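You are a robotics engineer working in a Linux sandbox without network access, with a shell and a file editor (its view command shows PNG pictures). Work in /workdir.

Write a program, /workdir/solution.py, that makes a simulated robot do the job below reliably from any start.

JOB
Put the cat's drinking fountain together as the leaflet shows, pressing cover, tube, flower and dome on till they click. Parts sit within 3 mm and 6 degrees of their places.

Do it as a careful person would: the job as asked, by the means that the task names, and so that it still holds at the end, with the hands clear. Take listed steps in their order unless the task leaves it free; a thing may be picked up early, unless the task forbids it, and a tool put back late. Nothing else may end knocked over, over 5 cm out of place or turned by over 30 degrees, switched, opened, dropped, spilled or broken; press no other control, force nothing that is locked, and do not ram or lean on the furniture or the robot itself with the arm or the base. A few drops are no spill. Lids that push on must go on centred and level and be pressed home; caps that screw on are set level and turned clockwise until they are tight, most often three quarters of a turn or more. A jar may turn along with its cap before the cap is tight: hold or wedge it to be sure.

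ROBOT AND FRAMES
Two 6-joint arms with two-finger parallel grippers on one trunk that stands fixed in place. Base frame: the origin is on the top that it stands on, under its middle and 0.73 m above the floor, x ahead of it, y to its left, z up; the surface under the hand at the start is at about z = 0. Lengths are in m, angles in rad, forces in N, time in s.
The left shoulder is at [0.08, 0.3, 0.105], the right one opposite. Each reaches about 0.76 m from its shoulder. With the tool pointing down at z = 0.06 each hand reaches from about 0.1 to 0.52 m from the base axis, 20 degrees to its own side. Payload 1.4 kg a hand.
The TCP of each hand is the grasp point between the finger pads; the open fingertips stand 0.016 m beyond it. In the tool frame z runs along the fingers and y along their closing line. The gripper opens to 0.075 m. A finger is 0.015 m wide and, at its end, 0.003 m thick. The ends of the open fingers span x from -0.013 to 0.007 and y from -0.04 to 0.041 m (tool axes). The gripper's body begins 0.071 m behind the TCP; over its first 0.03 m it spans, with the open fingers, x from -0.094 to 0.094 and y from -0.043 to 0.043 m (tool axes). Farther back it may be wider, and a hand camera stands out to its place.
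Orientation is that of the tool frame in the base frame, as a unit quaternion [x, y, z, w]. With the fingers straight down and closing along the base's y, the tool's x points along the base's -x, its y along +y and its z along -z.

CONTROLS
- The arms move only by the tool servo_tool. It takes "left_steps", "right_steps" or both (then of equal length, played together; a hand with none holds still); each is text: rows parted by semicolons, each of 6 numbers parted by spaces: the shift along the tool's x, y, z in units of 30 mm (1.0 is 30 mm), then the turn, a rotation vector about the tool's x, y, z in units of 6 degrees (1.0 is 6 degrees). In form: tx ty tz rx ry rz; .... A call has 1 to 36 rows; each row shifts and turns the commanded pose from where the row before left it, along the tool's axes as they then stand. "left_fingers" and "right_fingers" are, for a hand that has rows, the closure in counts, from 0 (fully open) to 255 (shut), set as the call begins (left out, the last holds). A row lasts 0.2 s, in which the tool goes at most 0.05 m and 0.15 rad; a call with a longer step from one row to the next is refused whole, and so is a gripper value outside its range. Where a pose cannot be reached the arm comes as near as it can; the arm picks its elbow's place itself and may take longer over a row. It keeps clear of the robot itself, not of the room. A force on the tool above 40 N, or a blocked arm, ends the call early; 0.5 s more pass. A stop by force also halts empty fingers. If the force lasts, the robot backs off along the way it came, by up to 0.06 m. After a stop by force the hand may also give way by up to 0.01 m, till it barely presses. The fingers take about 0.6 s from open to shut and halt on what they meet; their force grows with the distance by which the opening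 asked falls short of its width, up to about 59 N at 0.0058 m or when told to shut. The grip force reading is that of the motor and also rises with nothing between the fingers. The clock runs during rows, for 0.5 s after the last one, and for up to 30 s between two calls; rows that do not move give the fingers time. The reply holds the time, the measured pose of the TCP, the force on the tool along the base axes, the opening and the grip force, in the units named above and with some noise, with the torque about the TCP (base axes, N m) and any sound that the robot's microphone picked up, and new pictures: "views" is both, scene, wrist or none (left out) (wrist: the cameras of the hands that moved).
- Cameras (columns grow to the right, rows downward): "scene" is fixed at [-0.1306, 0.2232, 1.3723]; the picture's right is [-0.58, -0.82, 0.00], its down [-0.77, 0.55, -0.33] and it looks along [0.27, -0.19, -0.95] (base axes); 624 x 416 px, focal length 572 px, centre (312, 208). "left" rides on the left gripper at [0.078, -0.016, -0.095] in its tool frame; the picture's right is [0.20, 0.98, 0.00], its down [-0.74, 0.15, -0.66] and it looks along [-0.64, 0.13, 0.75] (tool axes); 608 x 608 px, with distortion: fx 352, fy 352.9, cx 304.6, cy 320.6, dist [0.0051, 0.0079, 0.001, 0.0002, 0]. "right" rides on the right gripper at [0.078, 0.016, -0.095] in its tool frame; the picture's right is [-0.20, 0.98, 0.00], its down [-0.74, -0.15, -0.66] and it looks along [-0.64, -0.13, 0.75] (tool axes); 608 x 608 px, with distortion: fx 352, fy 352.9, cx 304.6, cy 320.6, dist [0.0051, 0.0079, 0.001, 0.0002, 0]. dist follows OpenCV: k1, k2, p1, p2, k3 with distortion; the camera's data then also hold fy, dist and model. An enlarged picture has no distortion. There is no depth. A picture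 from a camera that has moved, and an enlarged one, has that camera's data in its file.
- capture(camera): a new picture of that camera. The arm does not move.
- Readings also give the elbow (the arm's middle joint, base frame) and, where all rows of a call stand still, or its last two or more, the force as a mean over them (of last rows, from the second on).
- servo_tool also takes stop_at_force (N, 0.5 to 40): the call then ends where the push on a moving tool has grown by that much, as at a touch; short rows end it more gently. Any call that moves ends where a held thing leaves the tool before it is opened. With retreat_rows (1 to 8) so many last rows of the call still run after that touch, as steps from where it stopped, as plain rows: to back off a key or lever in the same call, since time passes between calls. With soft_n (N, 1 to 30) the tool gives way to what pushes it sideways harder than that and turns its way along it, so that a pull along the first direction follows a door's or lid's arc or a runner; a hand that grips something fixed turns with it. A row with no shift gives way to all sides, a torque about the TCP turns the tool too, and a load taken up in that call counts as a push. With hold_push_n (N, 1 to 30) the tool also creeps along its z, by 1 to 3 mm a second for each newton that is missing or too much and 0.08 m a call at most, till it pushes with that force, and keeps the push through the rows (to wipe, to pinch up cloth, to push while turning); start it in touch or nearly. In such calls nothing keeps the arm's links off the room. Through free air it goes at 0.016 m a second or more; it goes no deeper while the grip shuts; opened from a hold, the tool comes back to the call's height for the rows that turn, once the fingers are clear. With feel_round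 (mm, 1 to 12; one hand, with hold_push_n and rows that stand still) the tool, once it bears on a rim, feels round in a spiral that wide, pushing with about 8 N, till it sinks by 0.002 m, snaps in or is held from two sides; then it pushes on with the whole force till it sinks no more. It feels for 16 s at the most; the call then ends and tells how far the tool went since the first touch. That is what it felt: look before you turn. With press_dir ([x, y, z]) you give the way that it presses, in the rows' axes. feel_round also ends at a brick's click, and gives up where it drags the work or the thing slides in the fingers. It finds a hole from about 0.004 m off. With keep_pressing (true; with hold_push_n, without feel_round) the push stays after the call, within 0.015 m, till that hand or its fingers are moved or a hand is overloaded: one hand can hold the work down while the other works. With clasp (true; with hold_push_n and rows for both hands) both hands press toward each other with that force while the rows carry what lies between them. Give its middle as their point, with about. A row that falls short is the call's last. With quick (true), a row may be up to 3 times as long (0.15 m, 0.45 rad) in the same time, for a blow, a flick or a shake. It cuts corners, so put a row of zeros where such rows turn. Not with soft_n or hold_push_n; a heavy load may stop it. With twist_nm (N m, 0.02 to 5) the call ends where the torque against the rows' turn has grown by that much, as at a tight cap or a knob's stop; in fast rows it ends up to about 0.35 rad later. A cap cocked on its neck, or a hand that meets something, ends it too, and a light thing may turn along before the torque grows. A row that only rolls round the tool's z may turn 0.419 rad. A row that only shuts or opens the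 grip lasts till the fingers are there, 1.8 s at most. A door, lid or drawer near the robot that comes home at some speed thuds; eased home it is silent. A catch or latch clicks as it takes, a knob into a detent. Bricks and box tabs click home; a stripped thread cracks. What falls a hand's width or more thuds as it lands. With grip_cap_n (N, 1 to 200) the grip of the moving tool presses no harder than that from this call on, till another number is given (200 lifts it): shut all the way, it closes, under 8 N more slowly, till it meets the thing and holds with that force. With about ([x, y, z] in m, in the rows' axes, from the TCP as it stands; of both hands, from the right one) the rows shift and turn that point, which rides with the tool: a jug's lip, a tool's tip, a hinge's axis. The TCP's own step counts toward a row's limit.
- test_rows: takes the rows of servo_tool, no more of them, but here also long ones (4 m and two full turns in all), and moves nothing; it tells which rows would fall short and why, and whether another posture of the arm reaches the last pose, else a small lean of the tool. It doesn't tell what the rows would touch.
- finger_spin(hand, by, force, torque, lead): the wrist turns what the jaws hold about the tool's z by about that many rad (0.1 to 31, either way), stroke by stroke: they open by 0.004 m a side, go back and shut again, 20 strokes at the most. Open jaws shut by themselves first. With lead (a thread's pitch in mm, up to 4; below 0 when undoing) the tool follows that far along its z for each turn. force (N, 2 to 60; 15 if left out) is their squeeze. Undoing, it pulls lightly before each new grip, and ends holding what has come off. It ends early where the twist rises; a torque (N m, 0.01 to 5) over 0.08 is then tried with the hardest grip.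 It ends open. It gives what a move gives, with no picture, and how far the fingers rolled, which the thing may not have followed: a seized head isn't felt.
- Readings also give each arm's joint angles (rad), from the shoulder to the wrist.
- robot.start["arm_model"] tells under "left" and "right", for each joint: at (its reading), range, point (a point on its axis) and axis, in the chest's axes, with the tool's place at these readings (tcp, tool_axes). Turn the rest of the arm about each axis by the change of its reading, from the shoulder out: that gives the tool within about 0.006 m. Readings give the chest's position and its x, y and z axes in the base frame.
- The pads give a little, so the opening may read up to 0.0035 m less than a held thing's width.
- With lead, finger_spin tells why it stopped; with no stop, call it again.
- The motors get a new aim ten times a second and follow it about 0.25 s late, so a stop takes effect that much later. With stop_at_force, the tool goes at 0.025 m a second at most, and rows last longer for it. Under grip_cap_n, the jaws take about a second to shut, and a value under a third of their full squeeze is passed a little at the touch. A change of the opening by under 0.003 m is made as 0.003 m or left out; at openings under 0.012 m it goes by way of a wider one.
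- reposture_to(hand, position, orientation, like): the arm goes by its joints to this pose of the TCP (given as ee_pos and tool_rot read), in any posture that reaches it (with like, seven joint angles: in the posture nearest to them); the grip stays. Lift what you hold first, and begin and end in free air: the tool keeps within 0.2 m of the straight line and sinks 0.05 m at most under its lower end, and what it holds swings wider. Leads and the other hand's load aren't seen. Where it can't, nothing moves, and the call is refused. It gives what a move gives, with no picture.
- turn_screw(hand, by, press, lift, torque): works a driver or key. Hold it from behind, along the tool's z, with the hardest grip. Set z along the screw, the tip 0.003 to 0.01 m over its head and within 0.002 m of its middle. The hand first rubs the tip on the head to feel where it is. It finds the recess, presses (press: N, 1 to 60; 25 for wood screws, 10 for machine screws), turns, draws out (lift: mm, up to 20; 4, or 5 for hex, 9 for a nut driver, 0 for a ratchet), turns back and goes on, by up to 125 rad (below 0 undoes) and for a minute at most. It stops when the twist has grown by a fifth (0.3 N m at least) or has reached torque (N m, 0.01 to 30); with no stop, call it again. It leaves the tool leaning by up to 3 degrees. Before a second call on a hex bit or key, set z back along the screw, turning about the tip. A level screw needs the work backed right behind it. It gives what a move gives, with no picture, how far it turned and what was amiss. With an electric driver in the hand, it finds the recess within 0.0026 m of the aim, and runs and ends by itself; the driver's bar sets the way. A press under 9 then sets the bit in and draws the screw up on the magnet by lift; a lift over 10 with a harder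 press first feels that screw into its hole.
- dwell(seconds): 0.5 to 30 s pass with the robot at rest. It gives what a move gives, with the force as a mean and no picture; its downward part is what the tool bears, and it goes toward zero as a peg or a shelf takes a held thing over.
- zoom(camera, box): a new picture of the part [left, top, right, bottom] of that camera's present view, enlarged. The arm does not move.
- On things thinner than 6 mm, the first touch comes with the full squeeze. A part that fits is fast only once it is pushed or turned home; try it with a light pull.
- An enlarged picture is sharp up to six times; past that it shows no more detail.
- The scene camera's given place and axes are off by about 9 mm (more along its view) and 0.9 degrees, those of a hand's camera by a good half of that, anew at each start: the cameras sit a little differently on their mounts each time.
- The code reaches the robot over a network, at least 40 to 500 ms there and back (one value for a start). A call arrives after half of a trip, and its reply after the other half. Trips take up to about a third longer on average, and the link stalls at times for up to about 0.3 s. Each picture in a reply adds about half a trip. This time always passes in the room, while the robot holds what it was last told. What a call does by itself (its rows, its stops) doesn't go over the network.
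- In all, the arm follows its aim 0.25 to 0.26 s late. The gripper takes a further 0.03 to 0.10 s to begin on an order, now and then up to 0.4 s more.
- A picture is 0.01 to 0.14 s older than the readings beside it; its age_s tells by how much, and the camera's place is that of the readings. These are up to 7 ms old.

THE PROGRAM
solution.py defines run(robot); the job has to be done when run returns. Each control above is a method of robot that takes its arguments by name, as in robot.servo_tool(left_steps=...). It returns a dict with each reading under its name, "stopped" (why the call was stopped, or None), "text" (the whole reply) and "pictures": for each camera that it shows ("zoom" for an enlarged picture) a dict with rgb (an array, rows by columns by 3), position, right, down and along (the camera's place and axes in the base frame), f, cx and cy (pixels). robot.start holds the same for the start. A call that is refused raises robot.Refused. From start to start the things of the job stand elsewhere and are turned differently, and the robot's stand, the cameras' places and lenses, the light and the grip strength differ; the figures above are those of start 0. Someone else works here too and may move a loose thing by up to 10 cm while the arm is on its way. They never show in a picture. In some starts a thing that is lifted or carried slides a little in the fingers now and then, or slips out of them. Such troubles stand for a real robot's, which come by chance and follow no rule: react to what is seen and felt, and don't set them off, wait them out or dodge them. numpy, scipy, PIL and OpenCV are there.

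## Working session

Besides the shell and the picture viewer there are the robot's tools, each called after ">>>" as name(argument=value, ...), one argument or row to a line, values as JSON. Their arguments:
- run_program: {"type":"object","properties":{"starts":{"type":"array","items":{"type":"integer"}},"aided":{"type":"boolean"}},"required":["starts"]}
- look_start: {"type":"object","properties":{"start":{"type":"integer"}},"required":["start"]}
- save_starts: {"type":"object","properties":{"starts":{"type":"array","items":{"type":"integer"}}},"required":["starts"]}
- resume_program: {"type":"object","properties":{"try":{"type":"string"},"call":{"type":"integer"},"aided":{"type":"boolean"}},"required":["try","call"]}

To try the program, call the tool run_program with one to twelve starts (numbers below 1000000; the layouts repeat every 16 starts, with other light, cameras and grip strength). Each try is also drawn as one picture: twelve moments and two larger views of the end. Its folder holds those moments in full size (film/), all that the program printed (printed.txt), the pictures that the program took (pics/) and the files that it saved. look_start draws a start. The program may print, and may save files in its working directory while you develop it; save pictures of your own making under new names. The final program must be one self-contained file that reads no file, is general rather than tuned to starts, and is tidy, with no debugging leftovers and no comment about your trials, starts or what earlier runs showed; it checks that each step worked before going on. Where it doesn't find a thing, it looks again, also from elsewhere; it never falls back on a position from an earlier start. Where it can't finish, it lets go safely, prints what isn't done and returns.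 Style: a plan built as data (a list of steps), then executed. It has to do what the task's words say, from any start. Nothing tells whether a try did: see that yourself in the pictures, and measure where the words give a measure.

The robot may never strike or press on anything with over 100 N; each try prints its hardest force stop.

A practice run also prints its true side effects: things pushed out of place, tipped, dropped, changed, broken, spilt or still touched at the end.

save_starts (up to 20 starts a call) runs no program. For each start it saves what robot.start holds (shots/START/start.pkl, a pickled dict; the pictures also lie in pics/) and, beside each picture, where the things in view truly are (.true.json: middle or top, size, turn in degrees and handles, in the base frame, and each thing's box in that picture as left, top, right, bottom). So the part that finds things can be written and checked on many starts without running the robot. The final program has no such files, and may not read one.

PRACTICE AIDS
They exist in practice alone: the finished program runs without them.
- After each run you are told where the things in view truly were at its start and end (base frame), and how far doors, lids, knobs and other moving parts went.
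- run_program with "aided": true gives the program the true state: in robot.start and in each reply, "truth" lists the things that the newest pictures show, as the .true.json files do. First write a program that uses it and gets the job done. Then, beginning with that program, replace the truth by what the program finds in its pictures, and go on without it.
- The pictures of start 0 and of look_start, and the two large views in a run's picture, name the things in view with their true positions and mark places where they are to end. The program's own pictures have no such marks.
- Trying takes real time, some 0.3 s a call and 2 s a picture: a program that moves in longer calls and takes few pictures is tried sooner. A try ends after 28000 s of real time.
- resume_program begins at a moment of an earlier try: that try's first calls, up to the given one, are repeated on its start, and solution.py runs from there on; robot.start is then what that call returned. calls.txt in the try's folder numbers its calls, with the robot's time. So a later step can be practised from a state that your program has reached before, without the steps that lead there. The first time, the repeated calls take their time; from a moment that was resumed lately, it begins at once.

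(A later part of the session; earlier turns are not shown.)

```bash
cd /workdir && cat src/30_arm.py
```

```text
# ---------------------------------------------------------------- the arms

class Mishap(Exception):
    """Something did not go as it should; the step may be tried again."""


class NoWay(Mishap):
    """A move was not begun, as the arm cannot get there."""


class Linkage:
    """The geometry of one arm; works on many postures at once."""

    def __init__(self, rest, limits, points, axes, tool):
        self.rest, self.limits, self.points, self.axes, self.tool = rest, limits, points, axes, tool
        self.crosses = np.cross(np.eye(3), axes[:, None])

    def bent(self, errors):
        """The same arm with offsets on its six joints, a lean of its base (two angles) and a
        shift of the tool in the posture of rest."""
        lean = frame(rotation=turn([*errors[6:8], 0]))
        lean[:3, 3] = self.tool[:3, 3] - carry(lean, self.pose(self.rest + errors[:6])[:3, 3])
        lean[:3, 3] += errors[8:11]
        return Linkage(self.rest - errors[:6], self.limits, carry(lean, self.points),
                       self.axes @ lean[:3, :3].T, lean @ self.tool)

    def chain(self, postures):
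        """The tool's poses, and a point and the direction of each joint's axis."""
        turned = (postures - self.rest)[..., None, None]
        moves = np.zeros((*postures.shape, 4, 4)) + np.eye(4)
        moves[..., :3, :3] += (np.sin(turned) * self.crosses
                               + (1 - np.cos(turned)) * (self.crosses @ self.crosses))
        moves[..., :3, 3] = self.points - (moves[..., :3, :3] @ self.points[..., None])[..., 0]
        for joint in range(1, 6):
            moves[..., joint, :, :] = moves[..., joint - 1, :, :] @ moves[..., joint, :, :]
        points = (moves[..., :3, :3] @ self.points[..., None])[..., 0] + moves[..., :3, 3]
        axes = (moves[..., :3, :3] @ self.axes[..., None])[..., 0]
        return moves[..., 5, :, :] @ self.tool, points, axes

    def pose(self, postures):
        return self.chain(postures)[0]

    def solve(self, goals, seeds=None):
        """Postures for the given tool poses, and for each whether it is in reach."""
        goals = np.reshape(goals, (-1, 4, 4))
        postures = self.guess(goals) if seeds is None else np.zeros((len(goals), 6)) + seeds
        low, high = self.limits[:, 0] + JOINT_MARGIN, self.limits[:, 1] - JOINT_MARGIN
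        weights = np.array([1, 1, 1, 0.2, 0.2, 0.2])
        todo = np.arange(len(goals))
        for _ in range(25):
            tools, points, axes = self.chain(postures[todo])
            turns = turn_vector(goals[todo, :3, :3] @ tools[:, :3, :3].transpose(0, 2, 1))
            errors = np.c_[goals[todo, :3, 3] - tools[:, :3, 3], turns] * weights
            slopes = np.dstack([np.cross(axes, tools[:, None, :3, 3] - points), axes]) * weights
            steps = np.linalg.solve(slopes @ slopes.transpose(0, 2, 1) + 2e-5 * np.eye(6),
                                    slopes @ errors[..., None])[..., 0]
            postures[todo] += steps / np.maximum(1, np.abs(steps).max(1, keepdims=True) / 0.5)
            todo = todo[np.linalg.norm(errors, axis=1) > 5e-5]
            if not len(todo):
                break
        reached = np.all((postures > low) & (postures < high), 1)
        reached[todo] = False
        return postures, reached

    def guess(self, goals):
        """Postures that face the goals, with the wrist rolled about right."""
        wrist = carry(inverse(self.tool), self.points[4] + self.axes[4]
                      * ((self.points[5] - self.points[4]) @ self.axes[4]))
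        outward = (goals[:, :3, :3] @ wrist + goals[:, :3, 3] - self.points[0]) * [1, 1, 0]
        left = np.cross(Z, outward)
        roll = np.arctan2(-np.sum(goals[:, :3, 0] * left, 1), np.sum(goals[:, :3, 1] * left, 1))
        postures = np.tile(self.rest, (len(goals), 1))
        postures[:, 0] = np.arctan2(outward[:, 1], outward[:, 0]) * np.sign(self.axes[0, 2])
        postures[:, 5] = roll * np.sign(self.axes[5, 2])
        return postures


JOINT_MARGIN = 0.03
FRICTION = np.array([5, 8, 7, 6, 6, 7]) * 1e-3      # how far each joint trails its command
SHAKE = 0.016 * (-0.75) ** np.arange(7)             # a dying wiggle that frees the joints
FULL_GAP = 0.075
ARM_RADIUS = 0.045

# One finger, in tool axes, with y counted outward from its gripping face.
FINGER_TIP = [(7, 0, 16), (-5, 0, 16), (7, 3, 14), (-5, 3, 14),
              (7, 0, -13), (7, 8, -13), (-30, 0, -13), (-30, 6, -13)]
FINGER_ROOT = [(7, 0, -13), (7, 8, -13), (-30, 0, -13), (-30, 6, -13),
               (7, 0, -71), (7, 28, -60), (-90, 0, -66), (-90, 10, -66), (-90, 10, -71)]
FINGER_OUTLINE = [[(7.05, 3.12, 13.1), (7.02, 7.39, -10.8)], [(7.27, 8.48, -14.8), (7.26, 22, -47)],
                  [(5, 0, 15), (-4, 0, 14.9)], [(-8.19, -0.48, 10.15), (-51.54, 2.36, -37.4)]]
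PALM = box((-94, 8), (-48, 48), (-105, -69))
WRIST = box((-82, -6), (-38, 38), (-215, -105))
CAMERA = box((8, 100), (-40, 40), (-125, -71))


def both_fingers(points, gap):
    return [(np.array(points) + [0, gap / 2 / MM, 0]) * [1, side, 1] for side in (-1, 1)]


@lru_cache(None)
def hand_blocks(gap_mm):
    fingers = [Block(corners) for piece in (FINGER_TIP, FINGER_ROOT)
               for corners in both_fingers(piece, gap_mm * MM)]
    return [*fingers, PALM, WRIST, CAMERA]


@lru_cache(None)
def hand_skin(gap_mm):
    return np.vstack([block.skin((3 if k < 2 else 8) * MM)
                      for k, block in enumerate(hand_blocks(gap_mm))])


class Arm:
    """One arm with its gripper and camera. Poses are true ones, as far as they are known."""

    def __init__(self, robot, name):
        self.robot, self.name = robot, name
        model = robot.start["arm_model"][name]
        self.joints = np.linalg.norm(model["axis"], axis=1) > 0.5
        rest, limits, points, axes = (np.array(model[key])[self.joints]
                                      for key in ("at", "range", "point", "axis"))
        chest = np.array(robot.start["chest position"])
        tool = frame(model["tcp"] + chest, upright(np.transpose(model["tool_axes"])))
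        self.told = self.true = Linkage(rest, limits, points + chest, unit(axes), tool)
        self.side = np.sign(points[0, 1])
        self.mount_error = self.finger_mount = np.eye(4)
        self.held = self.hold = self.grip = None    # the thing in the fingers, how, and at what pose
        self.read(robot.start)
        self.lens = robot.start["pictures"][name]
        self.mount = inverse(self.reading) @ camera_pose(self.lens)
        self.other = None
        self.failures = []                  # postures from which a grasp went wrong
        self.aim = self.reading             # where the present command would bring the reading

    def read(self, reply):
        value = lambda key: np.array(reply[f"{self.name}_{key}"])
        self.reading = frame(value("ee_pos"), Rotation.from_quat(value("tool_rot")).as_matrix())
        self.posture = value("joint angles")[self.joints]
        self.gap = float(value("finger_gap"))
        self.force = value("contact_force")

    def corrected(self, posture, reading, linkage=None):
        return (linkage or self.true).pose(posture) @ inverse(self.told.pose(posture)) @ reading

    @property
    def tool(self):
        return self.corrected(self.posture, self.reading)

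    @property
    def blocks(self):
        return hand_blocks(round(self.gap / MM))

    def bad_luck(self, postures):
        """For each posture, about how many grasps have failed from there."""
        return sum(1.5 * np.exp(-np.sum((postures - failure) ** 2, 1) / 0.1) for failure in self.failures)

    def posture_at(self, heading, radius, height, pitch, roll):
        """The posture that holds the tool so, seen from the arm's base; angles in degrees,
        counted toward the other arm."""
        facing = turn(-self.side * heading * DEG * Z)
        rotation = facing @ turn(-pitch * DEG * Y) @ turn(-self.side * roll * DEG * Z) @ turn(np.pi * Y)
        position = self.told.points[0] * [1, 1, 0] + facing @ [radius, 0, height]
        postures, reached = self.told.solve(frame(position, rotation))
        return postures[0] if reached[0] else None

    def rows(self, postures, pace):
        """The rows that lead from the present aim through the postures, and the pose after each."""
        rows, poses, here = [], [], self.aim
        for pose in self.told.pose(np.array(postures)):
            step = between(here, pose)
            count = int(max(np.linalg.norm(step[:3]), np.linalg.norm(step[3:]) / 3.5) / pace) + 1
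            for _ in range(count):
                rows.append((step.reshape(2, 3) / count @ here[:3, :3] / [[0.03], [6 * DEG]]).ravel())
                here = nudged(here, step / count)
                poses.append(here)
        return rows, poses

    def steps(self, rows):
        text = "; ".join(" ".join(f"{value:.4f}" for value in row) for row in rows)
        return {f"{self.name}_steps": text}

    def send(self, rows, **options):
        reply = self.robot.servo_tool(**self.steps(rows), **options)
        for arm in self, self.other:
            arm.read(reply)
        for arm in self, self.other:
            if arm.held and arm.gap < min(arm.hold.width / 2, arm.hold.width - 3) * MM:
                arm.aim = arm.reading
                thing = arm.let_go()
                thing.lose()
                raise Mishap(f"the {thing.kind} has slipped out of the fingers")
        return reply

    def let_go(self):
        """Notes that the held thing now stands by itself."""
        thing, self.held = self.held, None
        thing.pose = self.tool @ self.grip
        return thing

    def test(self, postures):
        """Asks the robot whether it could go through the postures."""
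        rows = self.rows(postures, 0.2)[0]
        if len(rows) > 36 or "every row" not in self.robot.test_rows(**self.steps(rows))["text"]:
            raise NoWay(f"the {self.name} arm cannot go that way")

    def follow(self, postures):
        """Moves through the postures."""
        rows, poses = self.rows(postures, 0.04)
        for first in range(0, len(rows), 36):
            reply = self.send(rows[first:first + 36])
            self.aim = poses[first:first + 36][-1]
            short = np.linalg.norm(between(self.aim, self.reading)[:3]) > 0.025
            if short or reply["stopped"] or "out of reach" in reply["text"]:
                self.aim = self.reading
            if short or reply["stopped"]:
                raise Mishap(f"the {self.name} arm's move ended early ({reply['stopped']})")

    def line(self, goal, start=None):
        """Postures along the straight line to a tool pose."""
        start = self.tool if start is None else start
        step = between(start, goal)
        count = int(max(np.linalg.norm(step[:3]) / 0.012, np.linalg.norm(step[3:]) / 0.08)) + 1
        poses = [nudged(start, step * (k + 1) / count) for k in range(count)]
        postures, reached = self.true.solve(poses, self.posture)
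        if not reached[-1]:
            raise Mishap(f"the {self.name} arm cannot reach where it should go")
        return postures

    def glide(self, goal):
        """A short straight move, with the command leading each joint by its friction."""
        postures = self.line(goal)
        lead = FRICTION * np.tanh((postures - self.posture) / 0.004)
        self.follow([*(postures + lead), postures[-1] + lead[-1]])

    def settle(self, goal, within=1.0 * MM):
        """Brings the tool to rest at a pose in free air nearby."""
        for _ in range(5):
            postures = self.line(goal)
            self.follow([*postures, *(postures[-1] + SHAKE[:, None]), postures[-1]])
            miss = between(self.tool, goal)
            self.aim = blend(self.aim, self.reading, 0.8)
            if np.linalg.norm(miss * [1, 1, 0.4, 0.05, 0.05, 0.02]) < within:
                return

    def reach(self, goal, within=1.0 * MM):
        """Glides to a pose close to things, and makes up for what it is left short."""
        self.glide(goal)
        for _ in range(3):
            miss = between(self.tool, goal)
            if np.linalg.norm(miss[:3]) < within:
                return
            self.nudge(miss * 0.8)

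    def nudge(self, step, **options):
        """Moves the command by a step, without regard to where the tool is."""
        rows, poses = self.rows([self.told.solve(nudged(self.aim, step), self.posture)[0][0]] * 2, 0.01)
        self.aim = poses[-1]
        return self.send(rows, **options)

    def set_fingers(self, gap, squeeze=200):
        closure = int(np.clip(255 * (1 - gap / FULL_GAP), 0, 255))
        return self.send(np.zeros((4 if gap else 7, 6)), grip_cap_n=squeeze,
                         **{f"{self.name}_fingers": closure})

    def camera(self, tool):
        """The hand's camera, if the tool stood at this pose."""
        camera = Camera(self.lens)
        camera.pose = tool @ self.mount_error @ self.mount
        camera.blockers = [(block, tool) for block in self.blocks[:5]] + self.other.bodies()
        return camera

    def bodies(self):
        """The hand and what it holds, as they stand."""
        tool = self.tool
        load = [(self.held.shape, tool @ self.grip)] if self.held else []
        return [(block, tool) for block in self.blocks] + load

    def bones(self, postures):
        """Points along the middle of the upper arm and the forearm."""
        joints = self.true.chain(postures)[1]
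        shares = np.linspace(0, 1, 9)[:, None]
        return np.concatenate([joints[..., k, None, :] * (1 - shares) + joints[..., k + 1, None, :] * shares
                               for k in (1, 2)] + [joints[..., 4:5, :]], -2)

    def cloud(self):
        """Points all over the arm and what it holds."""
        ball = unit(np.random.default_rng(0).standard_normal((60, 3))) * ARM_RADIUS
        load = [carry(self.grip, self.held.shape.skin)] if self.held else []
        return np.vstack([carry(self.tool, np.vstack([hand_skin(round(self.gap / MM)), *load])),
                          (self.bones(self.posture)[:, None] + ball).reshape(-1, 3)])

    @cached_property
    def lookouts(self):
        """A large stock of postures in which the camera looks down at the table."""
        low, high = self.told.limits.T + [[0.08], [-0.08]]
        low, high = np.maximum(low, [-2.2, -1.1, 0.3, 0, 1, -2]), np.minimum(high, [2.2, 1.6, 2.6, 2, 2.1, 2])
        postures = np.random.default_rng(0).uniform(low, high, (150000, 6))
        tools = self.told.pose(postures)
        radius = np.linalg.norm(tools[:, :2, 3] - self.told.points[0, :2], axis=1)
        useful = ((tools[:, 2, 3] > 0.07) & (tools[:, 2, 3] < 0.3) & (tools[:, 2, 2] < -0.55)
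                  & (radius > 0.17) & (radius < 0.48) & (tools[:, 0, 3] > 0.02)
                  & (tools[:, 0, 3] < 0.44) & (np.abs(tools[:, 1, 3]) < 0.38))
        return postures[useful]

    def look(self, points=None):
        """A picture: the whole view, or enlarged to show the given points of the room."""
        if points is None:
            return self.view_of(self.robot.capture(camera=self.name)["pictures"][self.name])
        camera = self.camera(self.tool)
        pixels, size = camera.project(points), camera.size
        low, high = np.clip(pixels.min(0), 0, size), np.clip(pixels.max(0), 0, size)
        side = int(np.clip((high - low).max() + 16, size.min() / 5, size.min()))
        corner = np.clip((low + high - side) / 2, 0, size - side).astype(int)
        reply = self.robot.zoom(camera=self.name, box=[*corner.tolist(), *(corner + side).tolist()])
        return self.view_of(reply["pictures"]["zoom"])

    def view_of(self, picture):
        view = View(picture)
        view.arm, view.posture, view.reading, view.blocks = self, self.posture, self.reading, self.blocks
        view.mount = inverse(self.reading) @ camera_pose(picture)
        view.strangers = self.other.bodies()
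        self.place_view(view)
        return view

    def place_view(self, view):
        tool = self.corrected(view.posture, view.reading)
        view.pose = tool @ self.mount_error @ view.mount
        view.blockers = [(block, tool) for block in view.blocks[:5]] + view.strangers

    def measure_mount(self):
        """Finds how the camera sits on the hand from where its own open fingers show."""
        outline = Shape(marks=[line for piece in FINGER_OUTLINE for line in both_fingers(piece, self.gap)],
                        fold=1)
        views = [self.look(), self.look(carry(self.tool, outline.corners))]
        for view in views:
            view.blockers = []
        doubt = doubt_of(4 * MM, 0.4 * DEG, 0.4 * DEG)
        fit = locate(views, outline, self.tool, doubt)
        self.mount_error = self.finger_mount = inverse(fit.pose) @ self.tool @ self.mount_error
        return fit.support


def upright(matrix):
    return Rotation.from_matrix(matrix).as_matrix()


def camera_pose(picture):
    return frame(picture["position"], upright(np.c_[picture["right"], picture["down"], picture["along"]]))
```

```bash
cd /workdir && cat src/40_find.py src/45_room.py src/50_space.py
```

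```text
# ---------------------------------------------------------------- finding things

class TopView:
    """The pictures merged into one map of logarithmic colour at a given height."""
    CELL = 2 * MM
    LOW, HIGH = np.array([-0.06, -0.5]), np.array([0.64, 0.5])

    def __init__(self, views, level):
        self.level = level
        xs, ys = (np.arange(low, high, self.CELL) for low, high in zip(self.LOW, self.HIGH))
        points = np.stack(np.meshgrid(xs, ys, [level], indexing="ij"), -1).reshape(-1, 3)
        total, weight = np.zeros((len(points), 3)), np.zeros(len(points))
        self.best = np.zeros(len(points), int)
        best_weight = np.zeros(len(points))
        for index, view in enumerate(views):
            pixels = view.project(points)
            near = np.flatnonzero(view.contains(pixels))
            rays = view.eye - points[near]
            quality = (rays[:, 2] / np.sum(rays ** 2, 1) ** 1.25) ** 5 * sample(view.free, pixels[near])
            near, quality = near[quality > 0], quality[quality > 0]
            colour = np.log(sample(cv2.blur(view.rgb, (2, 2)), pixels[near]) + 6.0)
            shared = weight[near] > 0.05 * quality
            if shared.sum() > 200:
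                known = total[near[shared]] / weight[near[shared], None]
                good = np.minimum(quality, weight[near])[shared]
                colour += np.median((known - colour[shared])[good > np.median(good)], 0)
            total[near] += colour * quality[:, None]
            weight[near] += quality
            self.best[near[quality > best_weight[near]]] = index
            best_weight[near] = np.maximum(best_weight[near], quality)
        self.seen = (weight > 0).reshape(len(xs), len(ys))
        self.colour = (total / np.maximum(weight, 1e-30)[:, None]).reshape(len(xs), len(ys), 3)

    def oddness(self, radius):
        """How much each cell stands out, leaving aside shadows and lines along the table."""
        length, odd = int(2.5 * radius / self.CELL) * 2 + 1, []
        for size in (length, 1, 1), (1, length, 1):
            apart = self.colour - median_filter(self.colour, size)
            shade = np.minimum(apart.mean(2, keepdims=True), 0)
            odd.append(np.linalg.norm(apart - 0.6 * shade, axis=2))
        return np.minimum(np.minimum(*odd), 0.5)

    def candidates(self, kind, taken, count):
        """The most likely places of a thing, away from the cells marked as taken: for each
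        its score and, for every way that the thing can lie, its best pose there."""
        def total(image, mask):
            return cv2.filter2D(image, -1, mask, borderType=cv2.BORDER_CONSTANT)

        seen = self.seen * (1 - cv2.dilate(taken, np.ones((7, 7))))
        tint = LOOKS[kind].tint
        feature = (self.colour @ tint if tint else self.oddness(SHAPES[kind].radius)).astype(np.float32) * seen
        scores, (leans, poses, masks) = [], footprints(kind)
        for pair in masks:
            cover = [total(seen, mask) + 1e-3 for mask in pair]
            means = [total(feature, mask) / share for mask, share in zip(pair, cover)]
            spread = sum(total(feature ** 2, mask) / share - mean ** 2
                         for mask, share, mean in zip(pair, cover, means))
            score = (means[0] - means[1]) / (np.sqrt(np.maximum(spread, 0) + 0.03) if tint else 0.12)
            scores.append(score * np.minimum(1, cover[0] ** 2 * 1.4) * np.minimum(1, cover[1] * 1.6))
        scores = np.array(scores)
        score = scores.max(0)
        peaks = np.argwhere((score == cv2.dilate(score, np.ones((9, 9)))) & (score > 0.25))
        found = []
        for i, j in peaks[np.argsort(-score[tuple(peaks.T)])[:count]]:
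            place = [*(self.LOW + np.array([i, j]) * self.CELL), 0]
            best = [np.argmax(scores[:, i, j] + 99 * (leans == lean)) for lean in LOOKS[kind].leans]
            found.append((score[i, j], [shifted(poses[k], place) for k in best]))
        return found

    def covered(self, points, large):
        """The cells of the map that lie under the given points or off the table."""
        cells = np.zeros(self.seen.shape, np.float32)
        places = np.round((points[:, :2] - self.LOW) / self.CELL).astype(int)
        cells[tuple(np.clip(places, 0, np.array(cells.shape) - 1).T)] = 1
        cells[:25], cells[:, :30], cells[:, -12:] = 1, 1, 1
        cells[-(20 if large else 65):] = 1
        return cv2.morphologyEx(cells, cv2.MORPH_CLOSE, np.ones((5, 5)))


@dataclass
class Looks:
    tint: tuple             # the mix of logarithmic red, green and blue in which it stands out
    leans: tuple = (0,)     # the angles from upright at which it can rest, the likeliest first


BRIGHT, DARK = (0, 0, 1), (0, -1, 0)
LOOKS = {
    "board": Looks((-1, 0, 1)),
    "basin": Looks((-2.5, 5, -2.5)),
    "plate": Looks(BRIGHT),
    "dish": Looks(BRIGHT),
    "filter": Looks((0, -1.5, 0)),
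    "foam ring": Looks((-0.6, -0.6, 1.2), (0, 90)),
    "pump": Looks(DARK, (0, 90, 180)),
    "dome": Looks((0, 1, -1), (0, 180)),
    "flower": Looks((), (0, 180)),
    "tube": Looks(BRIGHT, (90, 0)),
    "cover": Looks((), (0, 90, 180)),
    "impeller": Looks((), (0, 180, 80)),
}


@lru_cache(None)
def footprints(kind):
    """For each way that a thing can lie: its lean, its pose, and masks of its inside and of
    its surroundings."""
    shape, leans, poses, masks = SHAPES[kind], [], [], []
    for lean in LOOKS[kind].leans:
        fold = shape.fold if lean in (0, 180) else 1
        spins = np.arange(0, 360 / fold, 15) if fold and kind not in ("board", "dish") else [0]
        for spin in spins:
            pose = frame(rotation=turn(spin * DEG * Z) @ turn(lean * DEG * Y) @ turn(30 * DEG * Z * (0 < lean < 180)))
            skin = carry(pose, shape.skin)
            pose[:3, 3] = -(skin.min(0) + skin.max(0)) / 2 * [1, 1, 0] - skin.min(0) * Z
            cells = np.round(carry(pose, shape.skin)[:, :2] / TopView.CELL).astype(int)
            half = np.abs(cells).max(0) + 8
            mask = np.zeros(2 * half + 1, np.uint8)
            mask[tuple((cells + half).T)] = 1
            mask = cv2.morphologyEx(mask, cv2.MORPH_CLOSE, np.ones((3, 3)))
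            apart = cv2.distanceTransform(1 - mask, cv2.DIST_L2, 3)
            inner, outer = cv2.erode(mask, np.ones((2, 2))), (apart > 1.5) & (apart < 6)
            leans.append(lean)
            poses.append(pose)
            masks.append([(part / part.sum()).astype(np.float32) for part in (inner, outer)])
    return np.array(leans), poses, masks


def best_views(views, shape, pose, count, others=()):
    """The views that show most of a thing, and from close by."""
    points = carry(pose, shape.corners[::3])
    merits = [np.mean(~view.hidden(points, others)) ** 3 * view.f / np.linalg.norm(view.eye - pose[:3, 3])
              for view in views]
    return [views[k] for k in np.argsort(merits)[::-1][:count] if merits[k] > 0.25 * max(merits) > 0]


def spin_doubt(shape):
    return 0.0 if shape.fold == 0 else 8 * DEG


def fix_spin(view, shape, pose, others=()):
    """The pose turned about its own axis so that its edges suit the picture best."""
    if shape.fold < 2:
        return pose
    poses = [pose @ frame(rotation=turn(spin * DEG * Z)) for spin in np.arange(0, 360 / shape.fold, 4)]
    edges = [view.visible_edges(shape, option, others) for option in poses]
    return poses[int(np.argmax([np.sum(np.exp(-edge_terms(view, *seen, option)[1] ** 2 / 8))
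                                if len(seen[0]) else 0 for seen, option in zip(edges, poses)]))]


def calibrate(arms, sightings):
    """Fits the errors of both arms to what they saw of things that stand level.

    sightings: for each thing its shape, the height that it stands at, and (view, fit) pairs."""
    spreads = np.r_[np.array([0.5, 0.8, 1.4, 3.5, 1.7, 2, 0.3, 1.1]) * DEG,
                    [1.2 * MM] * 3, [1.2 * MM] * 3, [0.2 * DEG] * 3]
    views = list({view for _, _, pairs in sightings for view, _ in pairs})
    starts = [frame([*pairs[0][1].pose[:2, 3], level], swing(pairs[0][1].pose[:3, 2], Z)
                    @ pairs[0][1].pose[:3, :3]) for _, level, pairs in sightings]
    terms = []
    for index, (shape, _, pairs) in enumerate(sightings):
        for view, fit in pairs:
            doubt = fit.doubt + doubt_of(0.7 * MM, 0.2 * DEG, 0.2 * DEG if shape.fold else 10)
            terms.append((index, view, inverse(view.pose) @ fit.pose,
                          root(np.linalg.inv(doubt))))

    def unpack(values):
        errors = dict(zip(arms, values[:34].reshape(2, -1) * spreads))
        return ({arm: arm.told.bent(errors[arm]) for arm in arms},
                {arm: nudged(arm.finger_mount, errors[arm][11:]) for arm in arms})

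    def misfit(values):
        linkages, mounts = unpack(values)
        cameras = {view: view.arm.corrected(view.posture, view.reading, linkages[view.arm])
                   @ mounts[view.arm] @ view.mount for view in views}
        steps = values[34:].reshape(-1, 4) * [30 * MM, 30 * MM, 0.7 * MM, 10 * DEG]
        poses = [nudged(start, np.r_[step[:3], 0, 0, step[3]]) for start, step in zip(starts, steps)]
        return np.concatenate([values] + [weight @ between(cameras[view] @ seen, poses[index])
                                          for index, view, seen, weight in terms])

    result = least_squares(misfit, np.zeros(34 + 4 * len(sightings)), loss="soft_l1", f_scale=2,
                           max_nfev=12)
    for arm, linkage, mount in zip(arms, *(part.values() for part in unpack(result.x))):
        arm.true, arm.mount_error = linkage, mount


# ---------------------------------------------------------------- what stands where

@dataclass(eq=False)
class Thing:
    kind: str
    pose: np.ndarray = None         # None while it is not known, or the thing is in a hand
    fitted: bool = False            # whether it has been built into the fountain
    last_seen: np.ndarray = None    # where to start looking for it once it is lost

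    @property
    def shape(self):
        return SHAPES[self.kind]

    @property
    def middle(self):
        return carry(self.pose, Z * self.shape.height / 2)

    def lose(self):
        self.last_seen, self.pose, self.fitted = self.middle, None, False


BOARD_STUDS = {"holder": (-108 * MM, 60 * MM, BOARD_TOP), "peg": (-108 * MM, -60 * MM, BOARD_TOP)}
ROBOT_FEET = [box((-46, 46), (-46, 46), (0, 15)), box((-50, 38), (-42, 42), (0, 400))] + [
    box(xs, side * np.array(ys), zs) for side in (-1, 1)
    for xs, ys, zs in [((20, 104), (190, 395), (0, 12)), ((15, 100), (260, 340), (0, 120))]]


@lru_cache(None)
def robot_feet():
    return np.vstack([block.skin(5 * MM) for block in ROBOT_FEET])


class Room:
    """All that is known of the things round the robot."""

    def __init__(self):
        self.things = {}
        for kind in LOOKS:
            for name in ("first filter", "second filter") if kind == "filter" else (kind,):
                self.things[name] = Thing(kind)
        self.board, self.basin = self.things.pop("board"), self.things["basin"]

    def __getitem__(self, name):
        return self.things[name]

    def standing(self, *without):
        return [thing for thing in self.things.values()
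                if thing.pose is not None and thing not in without]

    def solids(self, *without):
        studs = BOARD_STUDS.items() if self.board.pose is not None else ()
        return ([(thing.shape, thing.pose) for thing in self.standing(*without)]
                + [(SHAPES[kind], self.board.pose @ frame(place)) for kind, place in studs])

    def cloud(self, *without):
        """Points all over everything that stands in the room."""
        return np.vstack([robot_feet()] + [carry(pose, shape.skin)
                                           for shape, pose in self.solids(*without)])

    def fence(self):
        """Points along the board's edge, and others that keep the hands from the unknown past
        its ends and its far side."""
        if self.board.pose is None:
            return np.zeros((0, 3))
        ends = np.mgrid[0:0.25:0.01, -0.43:0.44:0.86, 0:0.16:0.01].reshape(3, -1).T
        back = np.mgrid[0.24:0.25:0.1, -0.43:0.43:0.01, 0:0.3:0.01].reshape(3, -1).T
        edge = along(self.board.shape.lines[1], 2)[:, :3] * MM
        return carry(self.board.pose, np.vstack([ends, back, edge]))

    def floor(self, points):
        """The height of the table or the board under each point."""
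        if self.board.pose is None:
            return np.full(len(points), BOARD_TOP)
        local = np.abs(carry(inverse(self.board.pose), points)[:, :2])
        return BOARD_TOP * np.all(local < self.board.shape.corners.max(0)[:2], 1)

    def resting(self, shape, pose):
        """The poses in which a thing may rest there: level, or tipped over the board's edge."""
        skin = carry(pose, shape.skin[::7])
        high = self.floor(skin) > 0
        steps = [np.zeros(3)]
        if 0.1 < high.mean() < 0.97:
            axis = unit(np.cross(Z, skin[~high].mean(0) - skin[high].mean(0)))
            steps += [axis * share * min(30 * DEG, BOARD_TOP / shape.radius) for share in (0.5, 0.9)]
        poses, middle = [], frame(skin.mean(0))
        for step in steps:
            tipped = nudged(middle, np.r_[0, 0, 0, step]) @ inverse(middle) @ pose
            points = carry(tipped, shape.skin[::7])
            poses.append(shifted(tipped, Z * np.max(self.floor(points) - points[:, 2])))
        return poses

    def examine(self, thing, guess, views, shift=6 * MM, tilt=4 * DEG, most=3):
        """Fits a thing near a guessed pose in up to three views; None if none shows the place."""
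        shape, others = thing.shape, self.solids(thing)
        chosen = best_views(views, shape, guess, most, others)
        if not chosen:
            return None
        pivot = Z * shape.height * (0.8 if guess[2, 2] > 0.5 else 0.5)
        doubt = doubt_of([shift, shift, 3 * MM], tilt, spin_doubt(shape), guess[:3, :3], pivot)
        spins = np.arange(0, 60, 15) if shape.fold == 6 and most > 1 else [0]
        fits = [max((locate(chosen[:1], shape, guess @ frame(rotation=turn(spin * DEG * Z)), doubt, others)
                     for spin in spins), key=lambda fit: fit.support)]
        if thing.kind == "dish":
            guess = fix_spin(chosen[0], shape, fits[0].pose, others)
            fits = [refine(chosen[:1], shape, guess, guess, doubt, others)]
        for view in chosen[1:]:
            last = fits[-1]
            slack = doubt_of(2.2 * MM, 0.5 * DEG, spin_doubt(shape) / 16, last.pose[:3, :3])
            fits.append(locate([view], shape, last.pose, last.doubt + slack, others, keep=2))
        weights, supports = [3, 2, 1][:len(fits)], [fit.support for fit in fits]
        support = min(np.average(supports, weights=weights), 0.2 + min(supports[:2]))
        return Fit(fits[-1].pose, support, np.average([fit.count for fit in fits], weights=weights),
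                   fits[-1].doubt)

    def best_way(self, thing, guesses, views):
        """Of the guessed ways for a thing to lie at one place, the one that explains most edges."""
        if thing is self.board:
            return self.examine(thing, guesses[0], views, tilt=0.3 * DEG)
        shape, usual = thing.shape, LOOKS[thing.kind].leans[0] * DEG
        tilt = min(5 * DEG, 1.5 * MM / shape.radius)

        def merit(pose, fit):
            if fit is None or abs((fit.pose - pose)[2] @ [0, 0, shape.height / 2, 1]) > 7 * MM:
                return -np.inf
            odds = 1 if abs(angle(fit.pose[:3, 2], Z) - usual) < 40 * DEG else 0.7
            return (fit.support - 0.25) * fit.count * odds

        poses = [pose for guess in guesses for pose in self.resting(shape, guess)]
        if len(poses) > 9:
            poses.sort(key=lambda pose: -merit(pose, self.examine(thing, pose, views, tilt=tilt, most=1)))
            del poses[4:]
        tried = [(pose, self.examine(thing, pose, views, tilt=tilt)) for pose in poses]
        best = max(tried, key=lambda pair: merit(*pair))
        return best[1] if merit(*best) > -np.inf else None

    def suspects(self, thing, top, views):
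        """Fits at the places of the map where a thing may be, the likeliest first."""
        thing.pose, found = None, []
        taken = top.covered(self.cloud(), thing.shape.radius > 0.05)
        for score, guesses in top.candidates(thing.kind, taken, 7):
            fit = self.best_way(thing, guesses, views) or Fit(self.resting(thing.shape, guesses[0])[0], 0.2, 0, None)
            fit.support *= min(1, 0.4 + 4 * fit.count / len(thing.shape.fixed_edges))
            near = thing.last_seen is not None and np.linalg.norm((fit.pose[:3, 3] - thing.last_seen)[:2]) < 0.125
            found.append((fit.support + 0.06 * min(score, 3) + 0.12 * near, fit))
            TRACE.append((thing.kind, guesses[0], score, fit))
            if fit.support > 0.64:
                break
        return [fit for _, fit in sorted(found, key=lambda pair: -pair[0])]

    def find(self, thing, top, views):
        """Looks for a thing on the map; tells whether it was found."""
        for fit in self.suspects(thing, top, views)[:1]:
            thing.pose = fit.pose if fit.support > 0.38 else None
        return thing.pose is not None

    def sightings(self, thing, views, doubt):
        """A level thing's shape, its height, and its fit in each view that shows enough of it."""
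        shape, others, pairs = thing.shape, self.solids(thing), []
        points = carry(thing.pose, shape.fixed_edges[::8, :3] * MM)
        for view in views:
            if np.mean(~view.hidden(points, others)) > (0.12 if thing is self.board else 0.6):
                fit = locate([view], shape, thing.pose, doubt, others, keep=2)
                pairs += [(view, fit)] * (fit.support > 0.5)
        return shape, 0 if thing is self.board else self.floor(thing.pose[None, :3, 3])[0], pairs


TRACE = []


# ---------------------------------------------------------------- keeping clear

def thinned(points, spacing):
    cells = np.round(points / spacing).astype(np.int64) @ [1, 1 << 16, 1 << 32]
    return points[np.unique(cells, return_index=True)[1]]


class Space:
    """The free room for one arm. All measures are clearances, told up to ENOUGH."""
    ENOUGH = 0.025

    def __init__(self, room, arm, without=(), alone=False):
        self.room, self.arm = room, arm
        clouds = [room.cloud(*without), room.fence()] + ([] if alone else [arm.other.cloud()])
        self.points = thinned(np.vstack(clouds), 2.5 * MM)
        self.tree = cKDTree(self.points)
        self.other_tree = None if alone else cKDTree(clouds[-1])

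    def for_hand(self, tool, gap):
        blocks = hand_blocks(round(gap / MM))
        corners = carry(tool, np.vstack([block.hull.points for block in blocks]))
        least = min(np.min(corners[:, 2] - self.room.floor(corners)), self.ENOUGH)
        low, high = corners.min(0) - least, corners.max(0) + least
        near = self.points[self.points[:, 2] > low[2]]
        local = carry(inverse(tool), near[np.all((near > low) & (near < high), 1)])
        return least_distance(blocks, local, least)

    def for_load(self, shape, pose):
        points = carry(pose, shape.skin[::max(1, len(shape.skin) // 700)])
        least = min(np.min(points[:, 2] - self.room.floor(points)), self.ENOUGH)
        return min(least, self.tree.query(points, distance_upper_bound=self.ENOUGH)[0].min())

    def for_posture(self, posture):
        """For the whole arm as it is, with what it holds."""
        arm, tool = self.arm, self.arm.true.pose(posture)
        least = self.for_hand(tool, arm.gap)
        if arm.held:
            least = min(least, self.for_load(arm.held.shape, tool @ arm.grip))
        if self.other_tree:
            least = min(least, self.other_tree.query(arm.bones(posture))[0].min() - ARM_RADIUS)
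        return min(least, self.tree.query(arm.bones(posture)[9:])[0].min() - ARM_RADIUS)

    def route(self, goal):
        """A chain of postures from where the arm is to the goal."""
        ends = np.array([self.arm.posture, goal])
        places = self.arm.true.pose(ends)[:, :3, 3]
        slack = np.array([self.for_posture(end) for end in ends]) - 1.5 * MM

        @lru_cache(None)
        def free(*posture):
            apart = np.linalg.norm(places - self.arm.true.pose(np.array(posture))[:3, 3], axis=1)
            return self.for_posture(np.array(posture)) > min(0.016, *(slack + 0.12 * apart))

        if all(free(*posture) for posture in sweep(*ends)):
            return ends
        nodes = np.vstack([ends, self.raised(ends)])
        costs = np.linalg.norm((nodes[:, None] - nodes) * JOINT_SWEEP, axis=2) + 0.06
        checked = set()
        for _ in range(400):
            lengths, before = dijkstra(costs, indices=1, return_predecessors=True)
            if np.isinf(lengths[0]):
                break
            chain = [0]
            while chain[-1] != 1:
                chain.append(before[chain[-1]])
            for a, b in zip(chain, chain[1:]):
                if not free(*nodes[b]) and b != 1:
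                    costs[b], costs[:, b] = np.inf, np.inf
                    break
                if (a, b) not in checked and not all(free(*q) for q in sweep(nodes[a], nodes[b])):
                    costs[a, b] = costs[b, a] = np.inf
                    break
                checked.add((a, b))
            else:
                return nodes[chain]
        raise NoWay(f"the {self.arm.name} arm finds no free way")

    def raised(self, ends):
        """Postures above the two ends of a route, and between them, with the tool tipped outward."""
        random, linkage = np.random.default_rng(0), self.arm.true
        shares = np.r_[np.zeros(70), np.ones(70), random.random(50)]
        seeds = ends[0] + shares[:, None] * (ends[1] - ends[0])
        goals = []
        for tool in linkage.pose(seeds):
            rise = random.uniform(0.01, 0.16)
            left = unit(np.cross(Z, tool[:3, 3] - linkage.points[0]))
            shift = rise * (Z + 0.25 * random.standard_normal(3))
            goals.append(nudged(tool, np.r_[shift, -left * random.uniform(0, 4) * rise]))
        postures, reached = linkage.solve(goals, seeds)
        return postures[reached]


JOINT_SWEEP = np.array([0.4, 0.4, 0.35, 0.25, 0.2, 0.1])    # about how far a joint swings the hand


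def sweep(start, end, spacing=0.012):
    """Postures along the straight way between two, the last one included."""
    count = int(np.linalg.norm((end - start) * JOINT_SWEEP) / spacing) + 1
    return np.linspace(start, end, count + 1)[1:]


def least_distance(blocks, points, limit):
    """The least distance of any point from any block, told up to the limit."""
    for block in blocks:
        reach = max(limit, 0)
        near = np.all((points > block.hull.min_bound - reach) & (points < block.hull.max_bound + reach), 1)
        limit = block.distance(points[near]).min(initial=limit)
    return limit
```

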